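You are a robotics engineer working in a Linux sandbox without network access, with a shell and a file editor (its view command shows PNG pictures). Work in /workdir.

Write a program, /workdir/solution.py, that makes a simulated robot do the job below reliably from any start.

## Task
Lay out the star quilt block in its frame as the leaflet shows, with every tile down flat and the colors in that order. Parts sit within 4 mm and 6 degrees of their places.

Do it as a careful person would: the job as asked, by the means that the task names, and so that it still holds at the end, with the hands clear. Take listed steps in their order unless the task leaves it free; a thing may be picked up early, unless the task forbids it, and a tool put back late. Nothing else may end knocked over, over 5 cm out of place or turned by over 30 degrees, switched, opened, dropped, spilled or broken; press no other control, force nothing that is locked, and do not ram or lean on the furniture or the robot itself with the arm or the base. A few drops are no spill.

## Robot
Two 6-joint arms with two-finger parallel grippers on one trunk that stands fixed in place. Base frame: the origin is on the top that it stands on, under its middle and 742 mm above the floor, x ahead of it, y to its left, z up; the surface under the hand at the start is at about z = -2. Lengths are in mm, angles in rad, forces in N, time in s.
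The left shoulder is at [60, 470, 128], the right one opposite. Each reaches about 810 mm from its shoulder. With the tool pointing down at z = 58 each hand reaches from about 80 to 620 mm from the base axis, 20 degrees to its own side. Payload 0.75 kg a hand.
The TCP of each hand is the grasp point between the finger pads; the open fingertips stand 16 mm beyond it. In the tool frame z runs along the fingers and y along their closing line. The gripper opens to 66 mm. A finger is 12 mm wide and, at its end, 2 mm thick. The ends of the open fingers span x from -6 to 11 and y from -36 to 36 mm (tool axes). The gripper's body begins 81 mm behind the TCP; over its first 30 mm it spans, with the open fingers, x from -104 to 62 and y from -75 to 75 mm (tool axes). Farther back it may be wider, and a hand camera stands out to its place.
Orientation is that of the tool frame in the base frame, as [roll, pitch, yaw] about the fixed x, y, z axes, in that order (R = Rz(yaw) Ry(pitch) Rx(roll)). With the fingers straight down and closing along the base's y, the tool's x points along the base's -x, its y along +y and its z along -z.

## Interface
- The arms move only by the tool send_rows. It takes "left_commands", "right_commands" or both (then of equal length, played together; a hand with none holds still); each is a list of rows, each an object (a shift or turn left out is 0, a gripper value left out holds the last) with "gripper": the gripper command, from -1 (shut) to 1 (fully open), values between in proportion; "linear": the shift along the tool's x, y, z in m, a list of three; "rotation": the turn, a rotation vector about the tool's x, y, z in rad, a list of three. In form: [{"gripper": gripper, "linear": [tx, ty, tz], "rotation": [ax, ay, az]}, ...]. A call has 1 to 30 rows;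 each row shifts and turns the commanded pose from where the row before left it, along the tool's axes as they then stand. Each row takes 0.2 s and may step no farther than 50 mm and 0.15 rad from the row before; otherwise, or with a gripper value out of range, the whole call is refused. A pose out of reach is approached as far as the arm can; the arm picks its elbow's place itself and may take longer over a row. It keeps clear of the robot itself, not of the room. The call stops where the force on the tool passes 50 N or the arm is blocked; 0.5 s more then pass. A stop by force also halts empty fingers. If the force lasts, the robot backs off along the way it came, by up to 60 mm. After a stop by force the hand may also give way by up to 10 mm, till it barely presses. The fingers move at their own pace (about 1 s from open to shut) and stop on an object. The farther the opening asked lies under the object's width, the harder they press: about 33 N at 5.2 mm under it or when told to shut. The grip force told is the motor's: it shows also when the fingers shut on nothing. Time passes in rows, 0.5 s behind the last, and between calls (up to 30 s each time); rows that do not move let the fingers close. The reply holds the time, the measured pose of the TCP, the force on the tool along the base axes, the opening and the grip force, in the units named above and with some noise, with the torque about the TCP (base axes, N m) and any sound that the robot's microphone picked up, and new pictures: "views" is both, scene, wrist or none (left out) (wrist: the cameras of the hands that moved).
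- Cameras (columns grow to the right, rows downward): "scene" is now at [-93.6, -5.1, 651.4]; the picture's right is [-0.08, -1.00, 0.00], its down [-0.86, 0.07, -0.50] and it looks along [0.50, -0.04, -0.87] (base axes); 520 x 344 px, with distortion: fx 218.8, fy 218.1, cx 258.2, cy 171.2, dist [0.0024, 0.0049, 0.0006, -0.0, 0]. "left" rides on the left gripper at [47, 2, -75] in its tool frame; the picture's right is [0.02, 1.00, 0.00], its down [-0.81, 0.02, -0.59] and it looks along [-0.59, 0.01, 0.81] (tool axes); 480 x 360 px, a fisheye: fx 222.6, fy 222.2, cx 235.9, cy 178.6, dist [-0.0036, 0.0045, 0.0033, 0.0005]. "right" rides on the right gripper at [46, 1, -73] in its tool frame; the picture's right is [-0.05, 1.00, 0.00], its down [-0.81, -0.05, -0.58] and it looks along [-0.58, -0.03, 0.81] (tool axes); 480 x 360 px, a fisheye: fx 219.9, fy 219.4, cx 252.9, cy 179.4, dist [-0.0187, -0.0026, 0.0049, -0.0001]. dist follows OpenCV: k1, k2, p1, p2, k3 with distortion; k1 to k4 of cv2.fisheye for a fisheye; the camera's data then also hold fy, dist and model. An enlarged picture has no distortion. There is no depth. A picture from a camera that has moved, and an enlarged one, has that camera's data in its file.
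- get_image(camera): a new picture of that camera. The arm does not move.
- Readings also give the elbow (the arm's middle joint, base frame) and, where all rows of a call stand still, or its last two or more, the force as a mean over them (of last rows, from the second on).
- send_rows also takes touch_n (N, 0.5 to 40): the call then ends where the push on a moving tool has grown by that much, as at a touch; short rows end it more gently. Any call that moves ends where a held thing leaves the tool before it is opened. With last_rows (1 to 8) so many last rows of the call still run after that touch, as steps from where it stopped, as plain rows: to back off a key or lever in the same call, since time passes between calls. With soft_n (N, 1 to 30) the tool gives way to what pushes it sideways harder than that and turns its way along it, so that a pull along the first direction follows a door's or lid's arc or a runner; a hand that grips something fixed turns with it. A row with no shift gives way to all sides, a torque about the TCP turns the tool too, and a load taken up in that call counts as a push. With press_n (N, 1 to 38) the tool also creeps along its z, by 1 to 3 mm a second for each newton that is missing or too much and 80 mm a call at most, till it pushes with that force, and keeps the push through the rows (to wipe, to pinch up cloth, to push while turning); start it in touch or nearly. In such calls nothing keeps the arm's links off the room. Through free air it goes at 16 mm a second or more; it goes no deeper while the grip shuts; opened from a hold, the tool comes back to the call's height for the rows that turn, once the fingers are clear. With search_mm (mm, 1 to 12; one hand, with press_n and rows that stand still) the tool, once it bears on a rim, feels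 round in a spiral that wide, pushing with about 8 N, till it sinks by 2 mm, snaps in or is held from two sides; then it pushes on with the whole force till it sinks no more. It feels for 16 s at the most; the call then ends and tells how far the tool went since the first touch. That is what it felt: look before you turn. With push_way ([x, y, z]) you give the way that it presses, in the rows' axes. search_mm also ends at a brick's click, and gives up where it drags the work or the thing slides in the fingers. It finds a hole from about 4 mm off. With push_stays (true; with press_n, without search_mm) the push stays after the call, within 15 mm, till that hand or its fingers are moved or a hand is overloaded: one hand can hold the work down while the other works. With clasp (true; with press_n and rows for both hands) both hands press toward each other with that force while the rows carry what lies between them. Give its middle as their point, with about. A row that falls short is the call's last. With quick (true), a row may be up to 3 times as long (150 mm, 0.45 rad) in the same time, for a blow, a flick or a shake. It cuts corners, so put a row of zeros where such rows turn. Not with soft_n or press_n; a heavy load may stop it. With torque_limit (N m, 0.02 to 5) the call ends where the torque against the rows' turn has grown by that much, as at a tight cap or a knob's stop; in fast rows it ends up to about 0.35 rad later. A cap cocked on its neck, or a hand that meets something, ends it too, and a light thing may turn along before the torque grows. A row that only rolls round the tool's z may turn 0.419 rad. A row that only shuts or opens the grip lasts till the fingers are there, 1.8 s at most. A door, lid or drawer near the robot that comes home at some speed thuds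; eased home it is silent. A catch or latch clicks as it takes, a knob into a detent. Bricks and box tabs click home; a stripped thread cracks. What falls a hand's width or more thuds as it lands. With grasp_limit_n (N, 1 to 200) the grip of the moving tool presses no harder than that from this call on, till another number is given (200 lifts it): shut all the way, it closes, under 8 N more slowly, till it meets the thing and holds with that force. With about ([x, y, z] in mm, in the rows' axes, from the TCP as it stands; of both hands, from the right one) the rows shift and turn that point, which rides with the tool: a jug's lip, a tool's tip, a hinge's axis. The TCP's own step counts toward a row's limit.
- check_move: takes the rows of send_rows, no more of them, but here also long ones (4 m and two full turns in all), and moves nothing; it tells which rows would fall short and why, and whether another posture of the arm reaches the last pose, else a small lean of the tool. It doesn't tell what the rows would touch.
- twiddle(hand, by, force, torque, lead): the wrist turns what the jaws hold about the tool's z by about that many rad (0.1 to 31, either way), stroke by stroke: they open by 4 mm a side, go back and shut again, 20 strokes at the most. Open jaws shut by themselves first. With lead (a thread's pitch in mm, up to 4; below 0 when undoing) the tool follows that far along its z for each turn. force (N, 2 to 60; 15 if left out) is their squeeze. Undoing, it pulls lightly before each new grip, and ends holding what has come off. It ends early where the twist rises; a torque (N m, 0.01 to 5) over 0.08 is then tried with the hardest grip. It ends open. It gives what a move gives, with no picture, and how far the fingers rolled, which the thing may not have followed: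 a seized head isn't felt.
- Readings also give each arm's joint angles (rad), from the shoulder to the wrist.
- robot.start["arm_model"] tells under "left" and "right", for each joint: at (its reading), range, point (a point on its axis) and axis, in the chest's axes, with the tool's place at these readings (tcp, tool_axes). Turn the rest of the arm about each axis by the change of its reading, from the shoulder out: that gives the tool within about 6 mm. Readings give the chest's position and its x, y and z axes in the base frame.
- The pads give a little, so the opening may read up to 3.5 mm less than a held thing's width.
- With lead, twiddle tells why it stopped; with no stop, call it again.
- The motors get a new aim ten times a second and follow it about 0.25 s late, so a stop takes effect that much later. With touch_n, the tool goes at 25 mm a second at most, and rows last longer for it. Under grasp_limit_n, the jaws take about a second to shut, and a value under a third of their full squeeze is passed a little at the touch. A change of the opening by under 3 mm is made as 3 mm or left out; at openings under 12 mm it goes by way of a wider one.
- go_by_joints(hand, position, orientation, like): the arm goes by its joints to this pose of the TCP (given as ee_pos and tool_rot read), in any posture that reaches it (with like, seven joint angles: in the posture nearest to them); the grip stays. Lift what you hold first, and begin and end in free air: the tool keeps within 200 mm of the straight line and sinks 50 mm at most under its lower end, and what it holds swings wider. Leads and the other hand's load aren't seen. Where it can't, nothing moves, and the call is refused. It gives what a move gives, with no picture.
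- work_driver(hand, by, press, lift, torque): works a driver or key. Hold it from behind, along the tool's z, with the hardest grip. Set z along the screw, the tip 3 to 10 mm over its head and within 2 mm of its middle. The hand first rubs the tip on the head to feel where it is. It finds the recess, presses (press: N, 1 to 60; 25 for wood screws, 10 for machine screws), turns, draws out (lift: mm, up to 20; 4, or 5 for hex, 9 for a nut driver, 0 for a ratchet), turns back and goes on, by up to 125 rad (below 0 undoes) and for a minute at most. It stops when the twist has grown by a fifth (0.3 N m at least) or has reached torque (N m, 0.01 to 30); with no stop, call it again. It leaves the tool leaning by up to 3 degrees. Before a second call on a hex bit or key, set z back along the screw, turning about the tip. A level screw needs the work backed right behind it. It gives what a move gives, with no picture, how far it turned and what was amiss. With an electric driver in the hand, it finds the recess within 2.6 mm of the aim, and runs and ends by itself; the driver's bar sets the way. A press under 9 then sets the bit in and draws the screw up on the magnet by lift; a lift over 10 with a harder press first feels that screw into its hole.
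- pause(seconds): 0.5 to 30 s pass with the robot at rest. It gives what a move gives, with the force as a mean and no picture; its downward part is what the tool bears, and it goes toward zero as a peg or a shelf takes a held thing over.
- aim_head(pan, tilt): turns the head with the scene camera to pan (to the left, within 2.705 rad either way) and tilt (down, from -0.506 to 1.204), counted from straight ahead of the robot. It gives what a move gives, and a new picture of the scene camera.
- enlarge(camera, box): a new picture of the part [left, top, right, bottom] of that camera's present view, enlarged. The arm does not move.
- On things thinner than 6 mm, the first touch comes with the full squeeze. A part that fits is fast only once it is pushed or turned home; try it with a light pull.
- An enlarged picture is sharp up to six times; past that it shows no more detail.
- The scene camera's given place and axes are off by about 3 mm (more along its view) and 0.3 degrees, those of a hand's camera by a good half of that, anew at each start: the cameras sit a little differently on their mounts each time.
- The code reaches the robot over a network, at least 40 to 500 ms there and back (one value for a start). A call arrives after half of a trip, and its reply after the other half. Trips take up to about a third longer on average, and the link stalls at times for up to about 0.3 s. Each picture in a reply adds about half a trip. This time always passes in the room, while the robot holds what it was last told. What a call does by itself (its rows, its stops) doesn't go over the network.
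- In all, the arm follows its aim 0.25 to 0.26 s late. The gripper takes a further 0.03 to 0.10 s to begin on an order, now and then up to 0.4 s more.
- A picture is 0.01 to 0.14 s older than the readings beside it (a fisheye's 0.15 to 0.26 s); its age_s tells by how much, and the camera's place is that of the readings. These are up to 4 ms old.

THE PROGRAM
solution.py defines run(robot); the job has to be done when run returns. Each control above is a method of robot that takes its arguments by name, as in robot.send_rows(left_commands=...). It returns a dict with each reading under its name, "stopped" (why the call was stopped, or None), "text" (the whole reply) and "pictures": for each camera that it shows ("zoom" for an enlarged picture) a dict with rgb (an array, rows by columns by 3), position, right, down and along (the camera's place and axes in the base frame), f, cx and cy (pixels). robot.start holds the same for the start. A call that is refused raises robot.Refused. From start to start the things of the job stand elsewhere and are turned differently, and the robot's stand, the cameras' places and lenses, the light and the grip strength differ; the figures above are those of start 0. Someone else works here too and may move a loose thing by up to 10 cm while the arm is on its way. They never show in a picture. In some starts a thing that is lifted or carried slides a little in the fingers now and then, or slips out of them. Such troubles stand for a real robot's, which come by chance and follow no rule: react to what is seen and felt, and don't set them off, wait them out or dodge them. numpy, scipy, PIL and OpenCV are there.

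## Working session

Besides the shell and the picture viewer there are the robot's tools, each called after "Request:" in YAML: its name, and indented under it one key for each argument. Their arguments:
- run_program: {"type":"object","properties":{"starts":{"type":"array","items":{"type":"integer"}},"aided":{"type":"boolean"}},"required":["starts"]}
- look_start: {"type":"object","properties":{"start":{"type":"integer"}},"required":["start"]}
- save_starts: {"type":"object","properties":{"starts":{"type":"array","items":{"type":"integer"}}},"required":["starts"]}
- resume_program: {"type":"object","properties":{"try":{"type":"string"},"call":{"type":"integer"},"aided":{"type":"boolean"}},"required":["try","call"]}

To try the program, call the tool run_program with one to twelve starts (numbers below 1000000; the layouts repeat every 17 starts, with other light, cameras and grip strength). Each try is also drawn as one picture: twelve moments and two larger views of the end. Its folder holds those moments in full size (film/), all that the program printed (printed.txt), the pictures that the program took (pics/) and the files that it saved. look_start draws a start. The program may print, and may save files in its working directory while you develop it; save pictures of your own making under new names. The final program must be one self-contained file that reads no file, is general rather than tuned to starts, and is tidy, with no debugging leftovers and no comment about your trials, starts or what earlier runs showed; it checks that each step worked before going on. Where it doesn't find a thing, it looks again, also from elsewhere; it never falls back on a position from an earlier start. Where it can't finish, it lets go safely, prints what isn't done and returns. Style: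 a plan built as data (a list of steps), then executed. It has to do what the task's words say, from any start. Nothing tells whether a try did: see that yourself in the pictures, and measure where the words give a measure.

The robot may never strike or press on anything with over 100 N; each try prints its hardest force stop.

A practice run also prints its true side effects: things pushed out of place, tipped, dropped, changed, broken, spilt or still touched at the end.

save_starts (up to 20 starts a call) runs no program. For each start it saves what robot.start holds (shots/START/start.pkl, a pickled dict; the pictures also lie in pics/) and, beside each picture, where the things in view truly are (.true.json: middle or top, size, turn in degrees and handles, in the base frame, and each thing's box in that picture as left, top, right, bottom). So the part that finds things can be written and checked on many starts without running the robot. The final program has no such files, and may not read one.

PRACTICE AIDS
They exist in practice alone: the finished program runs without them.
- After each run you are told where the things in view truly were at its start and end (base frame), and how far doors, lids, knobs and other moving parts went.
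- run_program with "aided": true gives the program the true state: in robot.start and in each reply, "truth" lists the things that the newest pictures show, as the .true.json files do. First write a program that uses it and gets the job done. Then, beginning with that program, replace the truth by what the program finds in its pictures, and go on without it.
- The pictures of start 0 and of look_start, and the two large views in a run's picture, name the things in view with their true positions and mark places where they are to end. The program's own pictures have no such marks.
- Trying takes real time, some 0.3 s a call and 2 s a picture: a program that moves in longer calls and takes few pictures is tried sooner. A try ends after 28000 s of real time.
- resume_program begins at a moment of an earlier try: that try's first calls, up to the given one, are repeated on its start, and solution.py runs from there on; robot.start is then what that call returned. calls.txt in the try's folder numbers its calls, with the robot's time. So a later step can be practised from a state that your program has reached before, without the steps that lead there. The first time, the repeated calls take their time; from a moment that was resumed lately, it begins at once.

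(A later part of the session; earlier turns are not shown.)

Request:
run_program:
  starts: [352,353,354,355,356,357,358,359,360,361,362,363]

```text
start 352: the program ran to its end; ended at 1270 s after 664 calls; force stops 0; side effects: none; picture: runs/035_start352/film.png
truly, at the start (base frame, mm): diamond tile middle [346.0, -218.0, 21.0], turned 96.0 degrees; diamond tile middle [302.0, 368.0, 21.0], turned -143.0 degrees; diamond tile middle [468.0, 192.0, 21.0], turned 73.0 degrees; diamond tile middle [193.0, -203.0, 21.0], turned 89.0 degrees; diamond tile middle [333.0, 251.0, 21.0], turned 86.0 degrees; diamond tile middle [421.0, -205.0, 21.0], turned 94.0 degrees; diamond tile middle [280.0, -179.0, 21.0], turned -83.0 degrees; diamond tile middle [381.0, 209.0, 21.0], turned -107.0 degrees; triangle tile middle [345.0, 471.0, 14.0], turned -69.0 degrees; triangle tile middle [419.0, 342.0, 21.0], turned 49.0 degrees; triangle tile middle [238.0, -413.0, 16.0], turned 171.0 degrees; triangle tile middle [419.0, -313.0, 21.0], turned -141.0 degrees; square tile middle [259.0, 447.0, 21.0], turned 51.0 degrees; square tile middle [493.0, 445.0, 17.0], turned 56.0 degrees; square tile middle [210.0, -324.0, 21.0], turned -124.0 degrees; square tile middle [384.0, -430.0, 18.0], turned 76.0 degrees
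truly, at the end (base frame, mm): diamond tile middle [337.0, -38.0, 31.0], turned -75.0 degrees; diamond tile middle [277.0, 44.0, 31.0], turned -30.0 degrees; diamond tile middle [376.0, 30.0, 31.0], turned 15.0 degrees; diamond tile middle [295.0, -31.0, 31.0], turned -121.0 degrees; diamond tile middle [309.0, 69.0, 31.0], turned 104.0 degrees; diamond tile middle [370.0, -11.0, 31.0], turned 150.0 degrees; diamond tile middle [270.0, 2.0, 31.0], turned -165.0 degrees; diamond tile middle [351.0, 63.0, 31.0], turned 60.0 degrees; triangle tile middle [334.0, 95.0, 31.0], turned 172.0 degrees; triangle tile middle [244.0, 26.0, 31.0], turned -98.0 degrees; triangle tile middle [312.0, -63.0, 31.0], turned -8.0 degrees; triangle tile middle [402.0, 6.0, 31.0], turned 82.0 degrees; square tile middle [403.0, 76.0, 31.0], turned -98.0 degrees; square tile middle [262.0, 96.0, 31.0], turned -8.0 degrees; square tile middle [384.0, -64.0, 31.0], turned -8.0 degrees; square tile middle [243.0, -45.0, 31.0], turned -8.0 degrees
The block is laid.

start 353: the program ran to its end; ended at 989 s after 634 calls; force stops 0; side effects: none; picture: runs/035_start353/film.png
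truly, at the start (base frame, mm): diamond tile middle [328.0, -144.0, 19.0], turned 86.0 degrees; diamond tile middle [213.0, 348.0, 17.0], turned -167.0 degrees; diamond tile middle [464.0, 276.0, 19.0], turned 48.0 degrees; diamond tile middle [116.0, -109.0, 16.0], turned 135.0 degrees; diamond tile middle [266.0, -108.0, 19.0], turned -111.0 degrees; diamond tile middle [406.0, -144.0, 19.0], turned 77.0 degrees; diamond tile middle [347.0, 296.0, 19.0], turned 51.0 degrees; diamond tile middle [404.0, 283.0, 19.0], turned -108.0 degrees; triangle tile middle [336.0, 523.0, 13.0], turned -27.0 degrees; triangle tile middle [449.0, 379.0, 19.0], turned -112.0 degrees; triangle tile middle [234.0, -252.0, 19.0], turned 91.0 degrees; triangle tile middle [369.0, -247.0, 19.0], turned -77.0 degrees; square tile middle [179.0, 240.0, 15.0], turned 156.0 degrees; square tile middle [541.0, 485.0, 15.0], turned 173.0 degrees; square tile middle [100.0, -326.0, 10.0], turned -79.0 degrees; square tile middle [400.0, -374.0, 10.0], turned 178.0 degrees
truly, at the end (base frame, mm): diamond tile middle [326.0, 28.0, 30.0], turned -78.0 degrees; diamond tile middle [267.0, 119.0, 30.0], turned 147.0 degrees; diamond tile middle [257.0, 74.0, 30.0], turned 12.0 degrees; diamond tile middle [283.0, 37.0, 30.0], turned 57.0 degrees; diamond tile middle [303.0, 145.0, 30.0], turned 102.0 degrees; diamond tile middle [364.0, 55.0, 30.0], turned 147.0 degrees; diamond tile middle [373.0, 98.0, 30.0], turned -168.0 degrees; diamond tile middle [348.0, 136.0, 30.0], turned 57.0 degrees; triangle tile middle [400.0, 71.0, 30.0], turned 79.0 degrees; triangle tile middle [331.0, 171.0, 30.0], turned 169.0 degrees; triangle tile middle [299.0, 2.0, 30.0], turned -11.0 degrees; triangle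 tile middle [231.0, 103.0, 30.0], turned -101.0 degrees; square tile middle [404.0, 147.0, 30.0], turned 80.0 degrees; square tile middle [254.0, 176.0, 30.0], turned -101.0 degrees; square tile middle [226.0, 25.0, 30.0], turned 169.0 degrees; square tile middle [376.0, -3.0, 30.0], turned -11.0 degrees
The block is laid.

start 354: the program ran to its end; ended at 1108 s after 666 calls; force stops 0; side effects: none; picture: runs/035_start354/film.png
truly, at the start (base frame, mm): diamond tile middle [390.0, 342.0, 17.0], turned 143.0 degrees; diamond tile middle [156.0, 204.0, 7.0], turned 170.0 degrees; diamond tile middle [499.0, -103.0, 17.0], turned -169.0 degrees; diamond tile middle [139.0, -97.0, 7.0], turned -152.0 degrees; diamond tile middle [295.0, 284.0, 17.0], turned -75.0 degrees; diamond tile middle [470.0, 314.0, 17.0], turned 100.0 degrees; diamond tile middle [522.0, 89.0, 17.0], turned -65.0 degrees; diamond tile middle [369.0, -135.0, 17.0], turned 177.0 degrees; triangle tile middle [257.0, 523.0, 14.0], turned 84.0 degrees; triangle tile middle [437.0, 446.0, 17.0], turned 64.0 degrees; triangle tile middle [470.0, -255.0, 17.0], turned -3.0 degrees; triangle tile middle [604.0, -159.0, 7.0], turned -85.0 degrees; square tile middle [209.0, 395.0, 17.0], turned -114.0 degrees; square tile middle [456.0, 521.0, 17.0], turned 1.0 degrees; square tile middle [311.0, -251.0, 17.0], turned 12.0 degrees; square tile middle [596.0, -314.0, 15.0], turned -179.0 degrees
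truly, at the end (base frame, mm): diamond tile middle [337.0, 143.0, 27.0], turned -61.0 degrees; diamond tile middle [309.0, 109.0, 27.0], turned 164.0 degrees; diamond tile middle [314.0, 64.0, 27.0], turned -152.0 degrees; diamond tile middle [382.0, 148.0, 27.0], turned 74.0 degrees; diamond tile middle [392.0, 41.0, 27.0], turned 118.0 degrees; diamond tile middle [421.0, 76.0, 27.0], turned -17.0 degrees; diamond tile middle [416.0, 120.0, 27.0], turned -152.0 degrees; diamond tile middle [349.0, 36.0, 27.0], turned -106.0 degrees; triangle tile middle [355.0, 176.0, 27.0], turned -174.0 degrees; triangle tile middle [449.0, 100.0, 27.0], turned 96.0 degrees; triangle tile middle [374.0, 8.0, 27.0], turned 6.0 degrees; triangle tile middle [281.0, 83.0, 27.0], turned -84.0 degrees; square tile middle [282.0, 159.0, 27.0], turned -174.0 degrees; square tile middle [432.0, 175.0, 27.0], turned -84.0 degrees; square tile middle [298.0, 9.0, 27.0], turned -174.0 degrees; square tile middle [448.0, 25.0, 27.0], turned -84.0 degrees
The block is laid.

start 355: the program ran to its end; ended at 1079 s after 679 calls; force stops 0; side effects: none; picture: runs/035_start355/film.png
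truly, at the start (base frame, mm): diamond tile middle [332.0, -298.0, 16.0], turned 113.0 degrees; diamond tile middle [174.0, -111.0, 6.0], turned 155.0 degrees; diamond tile middle [382.0, 128.0, 16.0], turned -98.0 degrees; diamond tile middle [210.0, -324.0, 11.0], turned -101.0 degrees; diamond tile middle [405.0, -341.0, 16.0], turned 124.0 degrees; diamond tile middle [508.0, 110.0, 16.0], turned 145.0 degrees; diamond tile middle [489.0, -302.0, 16.0], turned 59.0 degrees; diamond tile middle [437.0, 97.0, 16.0], turned 97.0 degrees; triangle tile middle [372.0, 254.0, 16.0], turned 35.0 degrees; triangle tile middle [458.0, 329.0, 13.0], turned -110.0 degrees; triangle tile middle [352.0, -456.0, 16.0], turned 161.0 degrees; triangle tile middle [414.0, -487.0, 16.0], turned 75.0 degrees; square tile middle [181.0, 306.0, 6.0], turned -24.0 degrees; square tile middle [580.0, 284.0, 16.0], turned -45.0 degrees; square tile middle [249.0, -501.0, 16.0], turned 169.0 degrees; square tile middle [531.0, -501.0, 16.0], turned 167.0 degrees
truly, at the end (base frame, mm): diamond tile middle [403.0, -150.0, 25.0], turned -72.0 degrees; diamond tile middle [436.0, -124.0, 25.0], turned -27.0 degrees; diamond tile middle [334.0, -116.0, 25.0], turned 18.0 degrees; diamond tile middle [362.0, -147.0, 25.0], turned -117.0 degrees; diamond tile middle [369.0, -48.0, 25.0], turned 108.0 degrees; diamond tile middle [337.0, -73.0, 25.0], turned 153.0 degrees; diamond tile middle [439.0, -81.0, 25.0], turned -162.0 degrees; diamond tile middle [411.0, -50.0, 25.0], turned 63.0 degrees; triangle tile middle [307.0, -91.0, 25.0], turned -95.0 degrees; triangle tile middle [392.0, -19.0, 25.0], turned 175.0 degrees; triangle tile middle [466.0, -106.0, 25.0], turned 85.0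 degrees; triangle tile middle [380.0, -179.0, 25.0], turned -5.0 degrees; square tile middle [464.0, -33.0, 25.0], turned 175.0 degrees; square tile middle [321.0, -22.0, 25.0], turned -95.0 degrees; square tile middle [452.0, -176.0, 25.0], turned 85.0 degrees; square tile middle [310.0, -164.0, 25.0], turned -95.0 degrees
The block is laid.

start 356: the program ran to its end; ended at 1197 s after 663 calls; force stops 0; side effects: none; picture: runs/035_start356/film.png
truly, at the start (base frame, mm): diamond tile middle [452.0, 228.0, 16.0], turned -51.0 degrees; diamond tile middle [286.0, 193.0, 16.0], turned 62.0 degrees; diamond tile middle [560.0, -206.0, 16.0], turned 98.0 degrees; diamond tile middle [240.0, -202.0, 11.0], turned 117.0 degrees; diamond tile middle [380.0, 228.0, 16.0], turned -35.0 degrees; diamond tile middle [437.0, -233.0, 16.0], turned 39.0 degrees; diamond tile middle [363.0, -209.0, 16.0], turned 61.0 degrees; diamond tile middle [514.0, 222.0, 16.0], turned -73.0 degrees; triangle tile middle [385.0, 377.0, 16.0], turned -123.0 degrees; triangle tile middle [442.0, 428.0, 16.0], turned 31.0 degrees; triangle tile middle [362.0, -292.0, 16.0], turned -45.0 degrees; triangle tile middle [401.0, -414.0, 16.0], turned -164.0 degrees; square tile middle [240.0, 443.0, 11.0], turned 52.0 degrees; square tile middle [531.0, 335.0, 16.0], turned -114.0 degrees; square tile middle [302.0, -357.0, 16.0], turned 3.0 degrees; square tile middle [545.0, -411.0, 16.0], turned 41.0 degrees
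truly, at the end (base frame, mm): diamond tile middle [377.0, 65.0, 26.0], turned -68.0 degrees; diamond tile middle [345.0, 32.0, 26.0], turned -23.0 degrees; diamond tile middle [452.0, 32.0, 26.0], turned -157.0 degrees; diamond tile middle [376.0, -44.0, 26.0], turned 67.0 degrees; diamond tile middle [421.0, -44.0, 26.0], turned 113.0 degrees; diamond tile middle [452.0, -13.0, 26.0], turned -23.0 degrees; diamond tile middle [345.0, -11.0, 26.0], turned 22.0 degrees; diamond tile middle [421.0, 64.0, 26.0], turned -113.0 degrees; triangle tile middle [483.0, 10.0, 26.0], turned 90.0 degrees; triangle tile middle [400.0, 95.0, 26.0], turned 180.0 degrees; triangle tile middle [314.0, 11.0, 26.0], turned -90.0 degrees; triangle tile middle [398.0, -75.0, 26.0], turned 0.0 degrees; square tile middle [323.0, 86.0, 26.0], turned 90.0 degrees; square tile middle [475.0, 85.0, 26.0], turned 0.0 degrees; square tile middle [474.0, -66.0, 26.0], turned -90.0 degrees; square tile middle [323.0, -65.0, 26.0], turned 90.0 degrees
The block is laid.

start 357: the program ran to its end; ended at 1033 s after 661 calls; force stops 0; side effects: none; picture: runs/035_start357/film.png
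truly, at the start (base frame, mm): diamond tile middle [378.0, -192.0, 19.0], turned -8.0 degrees; diamond tile middle [181.0, 148.0, 19.0], turned -175.0 degrees; diamond tile middle [380.0, 175.0, 19.0], turned 104.0 degrees; diamond tile middle [87.0, -215.0, 10.0], turned -50.0 degrees; diamond tile middle [447.0, -250.0, 19.0], turned -116.0 degrees; diamond tile middle [431.0, 171.0, 19.0], turned -119.0 degrees; diamond tile middle [305.0, 181.0, 19.0], turned -84.0 degrees; diamond tile middle [286.0, -247.0, 19.0], turned 171.0 degrees; triangle tile middle [311.0, 300.0, 19.0], turned -79.0 degrees; triangle tile middle [272.0, 431.0, 10.0], turned 5.0 degrees; triangle tile middle [297.0, -333.0, 19.0], turned 109.0 degrees; triangle tile middle [361.0, -341.0, 19.0], turned -77.0 degrees; square tile middle [105.0, 254.0, 10.0], turned 171.0 degrees; square tile middle [432.0, 307.0, 19.0], turned 47.0 degrees; square tile middle [206.0, -468.0, 10.0], turned -14.0 degrees; square tile middle [507.0, -401.0, 16.0], turned -53.0 degrees
truly, at the end (base frame, mm): diamond tile middle [291.0, 31.0, 28.0], turned 114.0 degrees; diamond tile middle [262.0, 2.0, 28.0], turned -22.0 degrees; diamond tile middle [263.0, -39.0, 28.0], turned 23.0 degrees; diamond tile middle [291.0, -69.0, 28.0], turned 68.0 degrees; diamond tile middle [332.0, -68.0, 28.0], turned 113.0 degrees; diamond tile middle [361.0, -39.0, 28.0], turned 158.0 degrees; diamond tile middle [360.0, 2.0, 28.0], turned -157.0 degrees; diamond tile middle [331.0, 29.0, 28.0], turned 68.0 degrees; triangle tile middle [388.0, -18.0, 28.0], turned 91.0 degrees; triangle tile middle [311.0, 58.0, 28.0], turned -179.0 degrees; triangle tile middle [313.0, -96.0, 28.0], turned 1.0 degrees; triangle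 tile middle [234.0, -20.0, 28.0], turned -89.0 degrees; square tile middle [241.0, 49.0, 28.0], turned 91.0 degrees; square tile middle [379.0, 50.0, 28.0], turned -180.0 degrees; square tile middle [380.0, -87.0, 28.0], turned -89.0 degrees; square tile middle [243.0, -89.0, 28.0], turned 1.0 degrees
The block is laid.

start 358: the program ran to its end; ended at 1202 s after 681 calls; force stops 0; side effects: none; picture: runs/035_start358/film.png
truly, at the start (base frame, mm): diamond tile middle [324.0, 211.0, 17.0], turned 90.0 degrees; diamond tile middle [191.0, 9.0, 12.0], turned 96.0 degrees; diamond tile middle [416.0, -196.0, 17.0], turned -46.0 degrees; diamond tile middle [108.0, -166.0, 7.0], turned 77.0 degrees; diamond tile middle [281.0, 429.0, 7.0], turned 165.0 degrees; diamond tile middle [485.0, -202.0, 17.0], turned 113.0 degrees; diamond tile middle [316.0, -208.0, 17.0], turned -164.0 degrees; diamond tile middle [466.0, 218.0, 17.0], turned -65.0 degrees; triangle tile middle [318.0, 327.0, 17.0], turned -30.0 degrees; triangle tile middle [387.0, 387.0, 17.0], turned -90.0 degrees; triangle tile middle [319.0, -353.0, 17.0], turned 150.0 degrees; triangle tile middle [327.0, -468.0, 7.0], turned -157.0 degrees; square tile middle [53.0, 269.0, 7.0], turned -35.0 degrees; square tile middle [478.0, 417.0, 12.0], turned 88.0 degrees; square tile middle [260.0, -358.0, 17.0], turned -165.0 degrees; square tile middle [502.0, -368.0, 17.0], turned -148.0 degrees
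truly, at the end (base frame, mm): diamond tile middle [323.0, 38.0, 27.0], turned 114.0 degrees; diamond tile middle [292.0, 6.0, 27.0], turned 159.0 degrees; diamond tile middle [399.0, 8.0, 27.0], turned -156.0 degrees; diamond tile middle [324.0, -69.0, 27.0], turned -111.0 degrees; diamond tile middle [369.0, -68.0, 27.0], turned -66.0 degrees; diamond tile middle [399.0, -36.0, 27.0], turned 159.0 degrees; diamond tile middle [294.0, -39.0, 27.0], turned 24.0 degrees; diamond tile middle [367.0, 39.0, 27.0], turned -111.0 degrees; triangle tile middle [343.0, 69.0, 27.0], turned -179.0 degrees; triangle tile middle [262.0, -17.0, 27.0], turned -89.0 degrees; triangle tile middle [430.0, -12.0, 27.0], turned 92.0 degrees; triangle tile middle [348.0, -100.0, 27.0], turned 2.0 degrees; square tile middle [269.0, 58.0, 27.0], turned 91.0 degrees; square tile middle [419.0, 62.0, 27.0], turned 2.0 degrees; square tile middle [423.0, -88.0, 27.0], turned 1.0 degrees; square tile middle [273.0, -93.0, 27.0], turned -89.0 degrees
Looking again, as the triangle tile is not where it was seen.
The block is laid.

start 359: the program ran to its end; ended at 1109 s after 701 calls; force stops 0; side effects: none; picture: runs/035_start359/film.png
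truly, at the start (base frame, mm): diamond tile middle [537.0, -279.0, 15.0], turned -81.0 degrees; diamond tile middle [133.0, 181.0, 5.0], turned 69.0 degrees; diamond tile middle [455.0, -274.0, 15.0], turned -86.0 degrees; diamond tile middle [253.0, -273.0, 11.0], turned -101.0 degrees; diamond tile middle [342.0, 153.0, 15.0], turned 28.0 degrees; diamond tile middle [494.0, 179.0, 15.0], turned -105.0 degrees; diamond tile middle [332.0, -320.0, 15.0], turned 97.0 degrees; diamond tile middle [430.0, 140.0, 15.0], turned -71.0 degrees; triangle tile middle [357.0, 290.0, 15.0], turned -180.0 degrees; triangle tile middle [309.0, 386.0, 5.0], turned 10.0 degrees; triangle tile middle [403.0, -430.0, 15.0], turned -38.0 degrees; triangle tile middle [544.0, -503.0, 8.0], turned 145.0 degrees; square tile middle [145.0, 296.0, 5.0], turned -100.0 degrees; square tile middle [445.0, 244.0, 15.0], turned -25.0 degrees; square tile middle [319.0, -507.0, 11.0], turned 88.0 degrees; square tile middle [534.0, -408.0, 15.0], turned 72.0 degrees
truly, at the end (base frame, mm): diamond tile middle [412.0, -114.0, 25.0], turned -64.0 degrees; diamond tile middle [440.0, -83.0, 25.0], turned -19.0 degrees; diamond tile middle [437.0, -41.0, 25.0], turned 27.0 degrees; diamond tile middle [370.0, -119.0, 25.0], turned 72.0 degrees; diamond tile middle [362.0, -16.0, 25.0], turned -64.0 degrees; diamond tile middle [335.0, -48.0, 25.0], turned 162.0 degrees; diamond tile middle [337.0, -90.0, 25.0], turned 27.0 degrees; diamond tile middle [404.0, -13.0, 25.0], turned -109.0 degrees; triangle tile middle [307.0, -71.0, 25.0], turned -86.0 degrees; triangle tile middle [381.0, 15.0, 25.0], turned -176.0 degrees; triangle tile middle [467.0, -60.0, 25.0], turned 94.0 degrees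; triangle tile middle [393.0, -146.0, 25.0], turned 4.0 degrees; square tile middle [454.0, 11.0, 25.0], turned 94.0 degrees; square tile middle [310.0, 1.0, 25.0], turned 94.0 degrees; square tile middle [321.0, -142.0, 25.0], turned 4.0 degrees; square tile middle [464.0, -132.0, 25.0], turned 94.0 degrees
Looking again, as the square tile is not where it was seen.
The block is laid.

start 360: the program ran to its end; ended at 1257 s after 689 calls; force stops 0; side effects: none; picture: runs/035_start360/film.png
truly, at the start (base frame, mm): diamond tile middle [569.0, -175.0, 19.0], turned -90.0 degrees; diamond tile middle [337.0, 322.0, 19.0], turned 89.0 degrees; diamond tile middle [463.0, -190.0, 19.0], turned 177.0 degrees; diamond tile middle [239.0, -188.0, 14.0], turned 89.0 degrees; diamond tile middle [276.0, 243.0, 19.0], turned 126.0 degrees; diamond tile middle [514.0, 264.0, 19.0], turned 150.0 degrees; diamond tile middle [366.0, -160.0, 19.0], turned -80.0 degrees; diamond tile middle [424.0, 245.0, 19.0], turned -98.0 degrees; triangle tile middle [361.0, 481.0, 9.0], turned 6.0 degrees; triangle tile middle [481.0, 491.0, 9.0], turned -7.0 degrees; triangle tile middle [358.0, -279.0, 19.0], turned 127.0 degrees; triangle tile middle [445.0, -329.0, 19.0], turned -122.0 degrees; square tile middle [230.0, 404.0, 16.0], turned 121.0 degrees; square tile middle [441.0, 368.0, 19.0], turned 15.0 degrees; square tile middle [288.0, -387.0, 19.0], turned -143.0 degrees; square tile middle [589.0, -400.0, 15.0], turned -168.0 degrees
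truly, at the end (base frame, mm): diamond tile middle [418.0, -20.0, 29.0], turned -66.0 degrees; diamond tile middle [448.0, 12.0, 29.0], turned 158.0 degrees; diamond tile middle [341.0, 10.0, 29.0], turned -157.0 degrees; diamond tile middle [372.0, -21.0, 29.0], turned -111.0 degrees; diamond tile middle [370.0, 87.0, 29.0], turned -66.0 degrees; diamond tile middle [341.0, 54.0, 29.0], turned -23.0 degrees; diamond tile middle [446.0, 57.0, 29.0], turned -156.0 degrees; diamond tile middle [416.0, 88.0, 29.0], turned -112.0 degrees; triangle tile middle [391.0, 118.0, 29.0], turned -179.0 degrees; triangle tile middle [478.0, 36.0, 29.0], turned 91.0 degrees; triangle tile middle [309.0, 34.0, 29.0], turned -89.0 degrees; triangle tile middle [396.0, -51.0, 29.0], turned 1.0 degrees; square tile middle [317.0, 108.0, 29.0], turned -179.0 degrees; square tile middle [468.0, 111.0, 29.0], turned -89.0 degrees; square tile middle [471.0, -40.0, 29.0], turned 1.0 degrees; square tile middle [320.0, -43.0, 29.0], turned 1.0 degrees
The block is laid.

start 361: the program ran to its end; ended at 1008 s after 645 calls; force stops 0; side effects: none; picture: runs/035_start361/film.png
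truly, at the start (base frame, mm): diamond tile middle [514.0, -134.0, 14.0], turned -88.0 degrees; diamond tile middle [457.0, 164.0, 14.0], turned 41.0 degrees; diamond tile middle [263.0, 264.0, 14.0], turned 142.0 degrees; diamond tile middle [201.0, -206.0, 11.0], turned 50.0 degrees; diamond tile middle [304.0, -229.0, 14.0], turned 90.0 degrees; diamond tile middle [454.0, -240.0, 14.0], turned 109.0 degrees; diamond tile middle [376.0, 178.0, 14.0], turned -119.0 degrees; diamond tile middle [516.0, 158.0, 14.0], turned 82.0 degrees; triangle tile middle [391.0, 261.0, 14.0], turned 160.0 degrees; triangle tile middle [456.0, 382.0, 11.0], turned -90.0 degrees; triangle tile middle [323.0, -368.0, 14.0], turned -21.0 degrees; triangle tile middle [290.0, -476.0, 5.0], turned 142.0 degrees; square tile middle [270.0, 424.0, 5.0], turned -53.0 degrees; square tile middle [549.0, 368.0, 12.0], turned 41.0 degrees; square tile middle [231.0, -361.0, 14.0], turned -90.0 degrees; square tile middle [408.0, -361.0, 14.0], turned -79.0 degrees
truly, at the end (base frame, mm): diamond tile middle [349.0, 28.0, 25.0], turned -73.0 degrees; diamond tile middle [314.0, -1.0, 25.0], turned 153.0 degrees; diamond tile middle [310.0, -46.0, 25.0], turned -163.0 degrees; diamond tile middle [338.0, -80.0, 25.0], turned -118.0 degrees; diamond tile middle [383.0, -83.0, 25.0], turned -73.0 degrees; diamond tile middle [418.0, -56.0, 25.0], turned 152.0 degrees; diamond tile middle [422.0, -10.0, 25.0], turned 17.0 degrees; diamond tile middle [392.0, 24.0, 25.0], turned 62.0 degrees; triangle tile middle [281.0, -20.0, 25.0], turned -95.0 degrees; triangle tile middle [373.0, 57.0, 25.0], turned 175.0 degrees; triangle tile middle [357.0, -113.0, 25.0], turned -5.0 degrees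; triangle tile middle [451.0, -36.0, 25.0], turned 85.0 degrees; square tile middle [297.0, 55.0, 25.0], turned -5.0 degrees; square tile middle [448.0, 41.0, 25.0], turned -95.0 degrees; square tile middle [435.0, -110.0, 25.0], turned 85.0 degrees; square tile middle [283.0, -97.0, 25.0], turned -95.0 degrees
The block is laid.

start 362: the program ran to its end; ended at 1131 s after 699 calls; force stops 0; side effects: none; picture: runs/035_start362/film.png
truly, at the start (base frame, mm): diamond tile middle [391.0, -312.0, 13.0], turned -135.0 degrees; diamond tile middle [212.0, 329.0, 4.0], turned -101.0 degrees; diamond tile middle [523.0, -112.0, 13.0], turned 85.0 degrees; diamond tile middle [104.0, -203.0, 4.0], turned 166.0 degrees; diamond tile middle [501.0, 42.0, 13.0], turned 103.0 degrees; diamond tile middle [425.0, 72.0, 13.0], turned 92.0 degrees; diamond tile middle [305.0, -355.0, 13.0], turned -110.0 degrees; diamond tile middle [313.0, 99.0, 13.0], turned -115.0 degrees; triangle tile middle [392.0, 273.0, 13.0], turned 94.0 degrees; triangle tile middle [471.0, 306.0, 6.0], turned 81.0 degrees; triangle tile middle [291.0, -498.0, 13.0], turned 71.0 degrees; triangle tile middle [369.0, -479.0, 13.0], turned 86.0 degrees; square tile middle [288.0, 221.0, 13.0], turned 111.0 degrees; square tile middle [521.0, 200.0, 13.0], turned 77.0 degrees; square tile middle [156.0, -105.0, 4.0], turned 161.0 degrees; square tile middle [467.0, -517.0, 13.0], turned 72.0 degrees
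truly, at the end (base frame, mm): diamond tile middle [374.0, -178.0, 24.0], turned -75.0 degrees; diamond tile middle [311.0, -93.0, 24.0], turned -31.0 degrees; diamond tile middle [304.0, -136.0, 24.0], turned 14.0 degrees; diamond tile middle [331.0, -172.0, 24.0], turned -120.0 degrees; diamond tile middle [346.0, -65.0, 24.0], turned 106.0 degrees; diamond tile middle [409.0, -151.0, 24.0], turned -31.0 degrees; diamond tile middle [415.0, -108.0, 24.0], turned 15.0 degrees; diamond tile middle [389.0, -73.0, 24.0], turned -120.0 degrees; triangle tile middle [372.0, -39.0, 24.0], turned 172.0 degrees; triangle tile middle [276.0, -110.0, 24.0], turned -98.0 degrees; triangle tile middle [347.0, -205.0, 24.0], turned -8.0 degrees; triangle tile middle [443.0, -133.0, 24.0], turned 82.0 degrees; square tile middle [296.0, -37.0, 24.0], turned -8.0 degrees; square tile middle [444.0, -58.0, 24.0], turned 82.0 degrees; square tile middle [424.0, -206.0, 24.0], turned -98.0 degrees; square tile middle [275.0, -186.0, 24.0], turned -98.0 degrees
The block is laid.

start 363: the program ran to its end; ended at 1262 s after 683 calls; force stops 0; side effects: none; picture: runs/035_start363/film.png
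truly, at the start (base frame, mm): diamond tile middle [526.0, -237.0, 18.0], turned 114.0 degrees; diamond tile middle [147.0, -12.0, 8.0], turned 129.0 degrees; diamond tile middle [430.0, 144.0, 18.0], turned 106.0 degrees; diamond tile middle [121.0, -277.0, 8.0], turned 31.0 degrees; diamond tile middle [402.0, -271.0, 18.0], turned 153.0 degrees; diamond tile middle [347.0, 145.0, 18.0], turned 44.0 degrees; diamond tile middle [256.0, 182.0, 18.0], turned 31.0 degrees; diamond tile middle [470.0, -252.0, 18.0], turned -55.0 degrees; triangle tile middle [244.0, 302.0, 18.0], turned -29.0 degrees; triangle tile middle [367.0, 270.0, 18.0], turned -13.0 degrees; triangle tile middle [423.0, -447.0, 18.0], turned 159.0 degrees; triangle tile middle [500.0, -386.0, 18.0], turned 94.0 degrees; square tile middle [119.0, 337.0, 8.0], turned 114.0 degrees; square tile middle [427.0, 375.0, 15.0], turned 47.0 degrees; square tile middle [363.0, -499.0, 14.0], turned 78.0 degrees; square tile middle [576.0, -408.0, 18.0], turned 48.0 degrees
truly, at the end (base frame, mm): diamond tile middle [393.0, -109.0, 27.0], turned 125.0 degrees; diamond tile middle [414.0, -77.0, 27.0], turned -10.0 degrees; diamond tile middle [407.0, -38.0, 27.0], turned 35.0 degrees; diamond tile middle [353.0, -118.0, 27.0], turned -101.0 degrees; diamond tile middle [333.0, -23.0, 27.0], turned 125.0 degrees; diamond tile middle [311.0, -56.0, 27.0], turned -10.0 degrees; diamond tile middle [319.0, -96.0, 27.0], turned -145.0 degrees; diamond tile middle [372.0, -16.0, 27.0], turned 80.0 degrees; triangle tile middle [347.0, 8.0, 27.0], turned -168.0 degrees; triangle tile middle [288.0, -83.0, 27.0], turned -78.0 degrees; triangle tile middle [380.0, -141.0, 27.0], turned 12.0 degrees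; triangle tile middle [438.0, -53.0, 27.0], turned 102.0 degrees; square tile middle [282.0, -14.0, 27.0], turned 12.0 degrees; square tile middle [415.0, 14.0, 27.0], turned -168.0 degrees; square tile middle [443.0, -119.0, 27.0], turned -78.0 degrees; square tile middle [311.0, -147.0, 27.0], turned 102.0 degrees
The block is laid.
```

```bash
cd /workdir && cmp solution.py tmp/sol_final2.py && echo same && cat > tmp/end035.txt <<'EOF'
352 337 -38 -75 277 44 -30 376 30 15 295 -31 -121 309 69 104 370 -11 150 270 2 -165 351 63 60 334 95 172 244 26 -98 312 -63 -8 402 6 82 403 76 -98 262 96 -8 384 -64 -8 243 -45 -8
353 326 28 -78 267 119 147 257 74 12 283 37 57 303 145 102 364 55 147 373 98 -168 348 136 57 400 71 79 331 171 169 299 2 -11 231 103 -101 404 147 80 254 176 -101 226 25 169 376 -3 -11
354 337 143 -61 309 109 164 314 64 -152 382 148 74 392 41 118 421 76 -17 416 120 -152 349 36 -106 355 176 -174 449 100 96 374 8 6 281 83 -84 282 159 -174 432 175 -84 298 9 -174 448 25 -84
355 403 -150 -72 436 -124 -27 334 -116 18 362 -147 -117 369 -48 108 337 -73 153 439 -81 -162 411 -50 63 307 -91 -95 392 -19 175 466 -106 85 380 -179 -5 464 -33 175 321 -22 -95 452 -176 85 310 -164 -95
356 377 65 -68 345 32 -23 452 32 -157 376 -44 67 421 -44 113 452 -13 -23 345 -11 22 421 64 -113 483 10 90 400 95 180 314 11 -90 398 -75 0 323 86 90 475 85 0 474 -66 -90 323 -65 90
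357 291 31 114 262 2 -22 263 -39 23 291 -69 68 332 -68 113 361 -39 158 360 2 -157 331 29 68 388 -18 91 311 58 -179 313 -96 1 234 -20 -89 241 49 91 379 50 -180 380 -87 -89 243 -89 1
358 323 38 114 292 6 159 399 8 -156 324 -69 -111 369 -68 -66 399 -36 159 294 -39 24 367 39 -111 343 69 -179 262 -17 -89 430 -12 92 348 -100 2 269 58 91 419 62 2 423 -88 1 273 -93 -89
359 412 -114 -64 440 -83 -19 437 -41 27 370 -119 72 362 -16 -64 335 -48 162 337 -90 27 404 -13 -109 307 -71 -86 381 15 -176 467 -60 94 393 -146 4 454 11 94 310 1 94 321 -142 4 464 -132 94
360 418 -20 -66 448 12 158 341 10 -157 372 -21 -111 370 87 -66 341 54 -23 446 57 -156 416 88 -112 391 118 -179 478 36 91 309 34 -89 396 -51 1 317 108 -179 468 111 -89 471 -40 1 320 -43 1
361 349 28 -73 314 -1 153 310 -46 -163 338 -80 -118 383 -83 -73 418 -56 152 422 -10 17 392 24 62 281 -20 -95 373 57 175 357 -113 -5 451 -36 85 297 55 -5 448 41 -95 435 -110 85 283 -97 -95
362 374 -178 -75 311 -93 -31 304 -136 14 331 -172 -120 346 -65 106 409 -151 -31 415 -108 15 389 -73 -120 372 -39 172 276 -110 -98 347 -205 -8 443 -133 82 296 -37 -8 444 -58 82 424 -206 -98 275 -186 -98
363 393 -109 125 414 -77 -10 407 -38 35 353 -118 -101 333 -23 125 311 -56 -10 319 -96 -145 372 -16 80 347 8 -168 288 -83 -78 380 -141 12 438 -53 102 282 -14 12 415 14 -168 443 -119 -78 311 -147 102
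EOF
cat meas.py; python3 meas.py 035; python3 lint.py; wc -l solution.py
```

```text
same
from dev import *
import sys
run=sys.argv[1]; ims=[];labs=[]
w=lambda a,p:(a+p/2)%p-p/2
for l in open(f'tmp/end{run}.txt'):
    v=np.array(l.split(),float); s=int(v[0]); v=v[1:].reshape(16,3); z=v[:,0]+1j*v[:,1]; z-=z.mean()
    yaw=w(np.degrees(np.angle(z[12:]))-45,90).mean(); z*=np.exp(-1j*np.radians(yaw)); k=abs(z[12:]).mean()/104.2/1.018
    a=np.degrees(np.angle(z)); A=np.r_[a[:8]-w(a[:8]-22.5,45),a[8:12]-w(a[8:12],90),a[12:]-w(a[12:]-45,90)]
    N=k*np.r_[[56.4]*8,[82.66]*4,[104.2]*4]*np.exp(1j*np.radians(A))
    e=w(v[:,2]-yaw-A-np.r_[[0]*8,[90]*4,[45]*4],np.r_[[180]*8,[360]*4,[90]*4])
    print(s,'worst %.1f mm %.1f deg'%(abs(z-N).max(),abs(e).max()),'distinct places',len(set(N.round())))
    fs=sorted(glob.glob(f'runs/{run}_start{s}/pics/*zoom.png'),key=lambda p:int(os.path.basename(p).split('_')[0]))
    ims.append(load(fs[-1])['rgb'][:,40:-40]); labs.append(str(s))
    if len(ims)==1: leaf=load(fs[13])['rgb']
show(ims,4,.7,labs); show([leaf],1,1,out='tmp/w.png')
352 worst 2.3 mm 0.7 deg distinct places 16
353 worst 2.4 mm 0.6 deg distinct places 16
354 worst 1.9 mm 0.6 deg distinct places 16
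355 worst 2.3 mm 0.4 deg distinct places 16
356 worst 2.2 mm 0.8 deg distinct places 16
357 worst 2.5 mm 0.9 deg distinct places 16
358 worst 2.3 mm 0.6 deg distinct places 16
359 worst 2.3 mm 0.6 deg distinct places 16
360 worst 2.5 mm 1.6 deg distinct places 16
361 worst 2.3 mm 0.6 deg distinct places 16
362 worst 2.4 mm 1.4 deg distinct places 16
363 worst 2.7 mm 0.5 deg distinct places 16
lines 1874 long [] trailing []
words ['degrees', 'degrees', 'calls']
unused []
undefined set()
1874 solution.py
```

View /workdir/tmp/v.png

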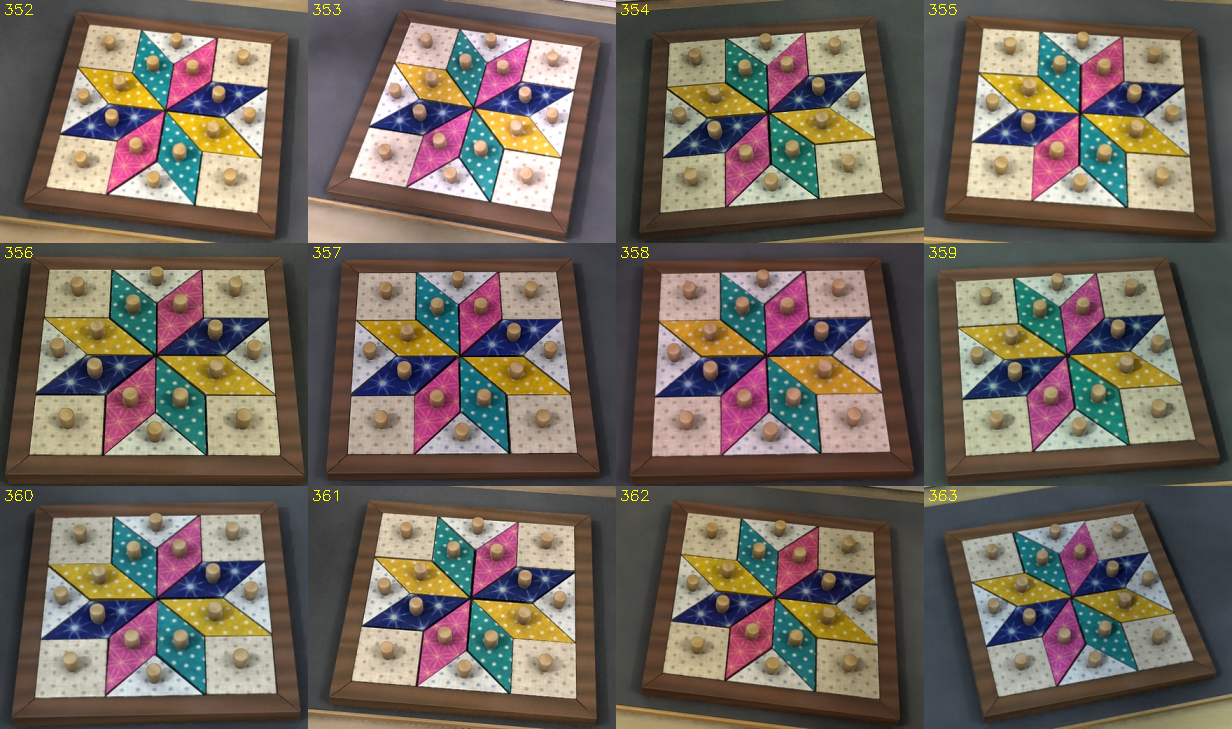

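View /workdir/tmp/w.png

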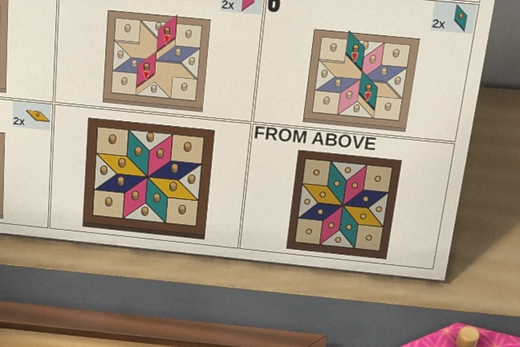

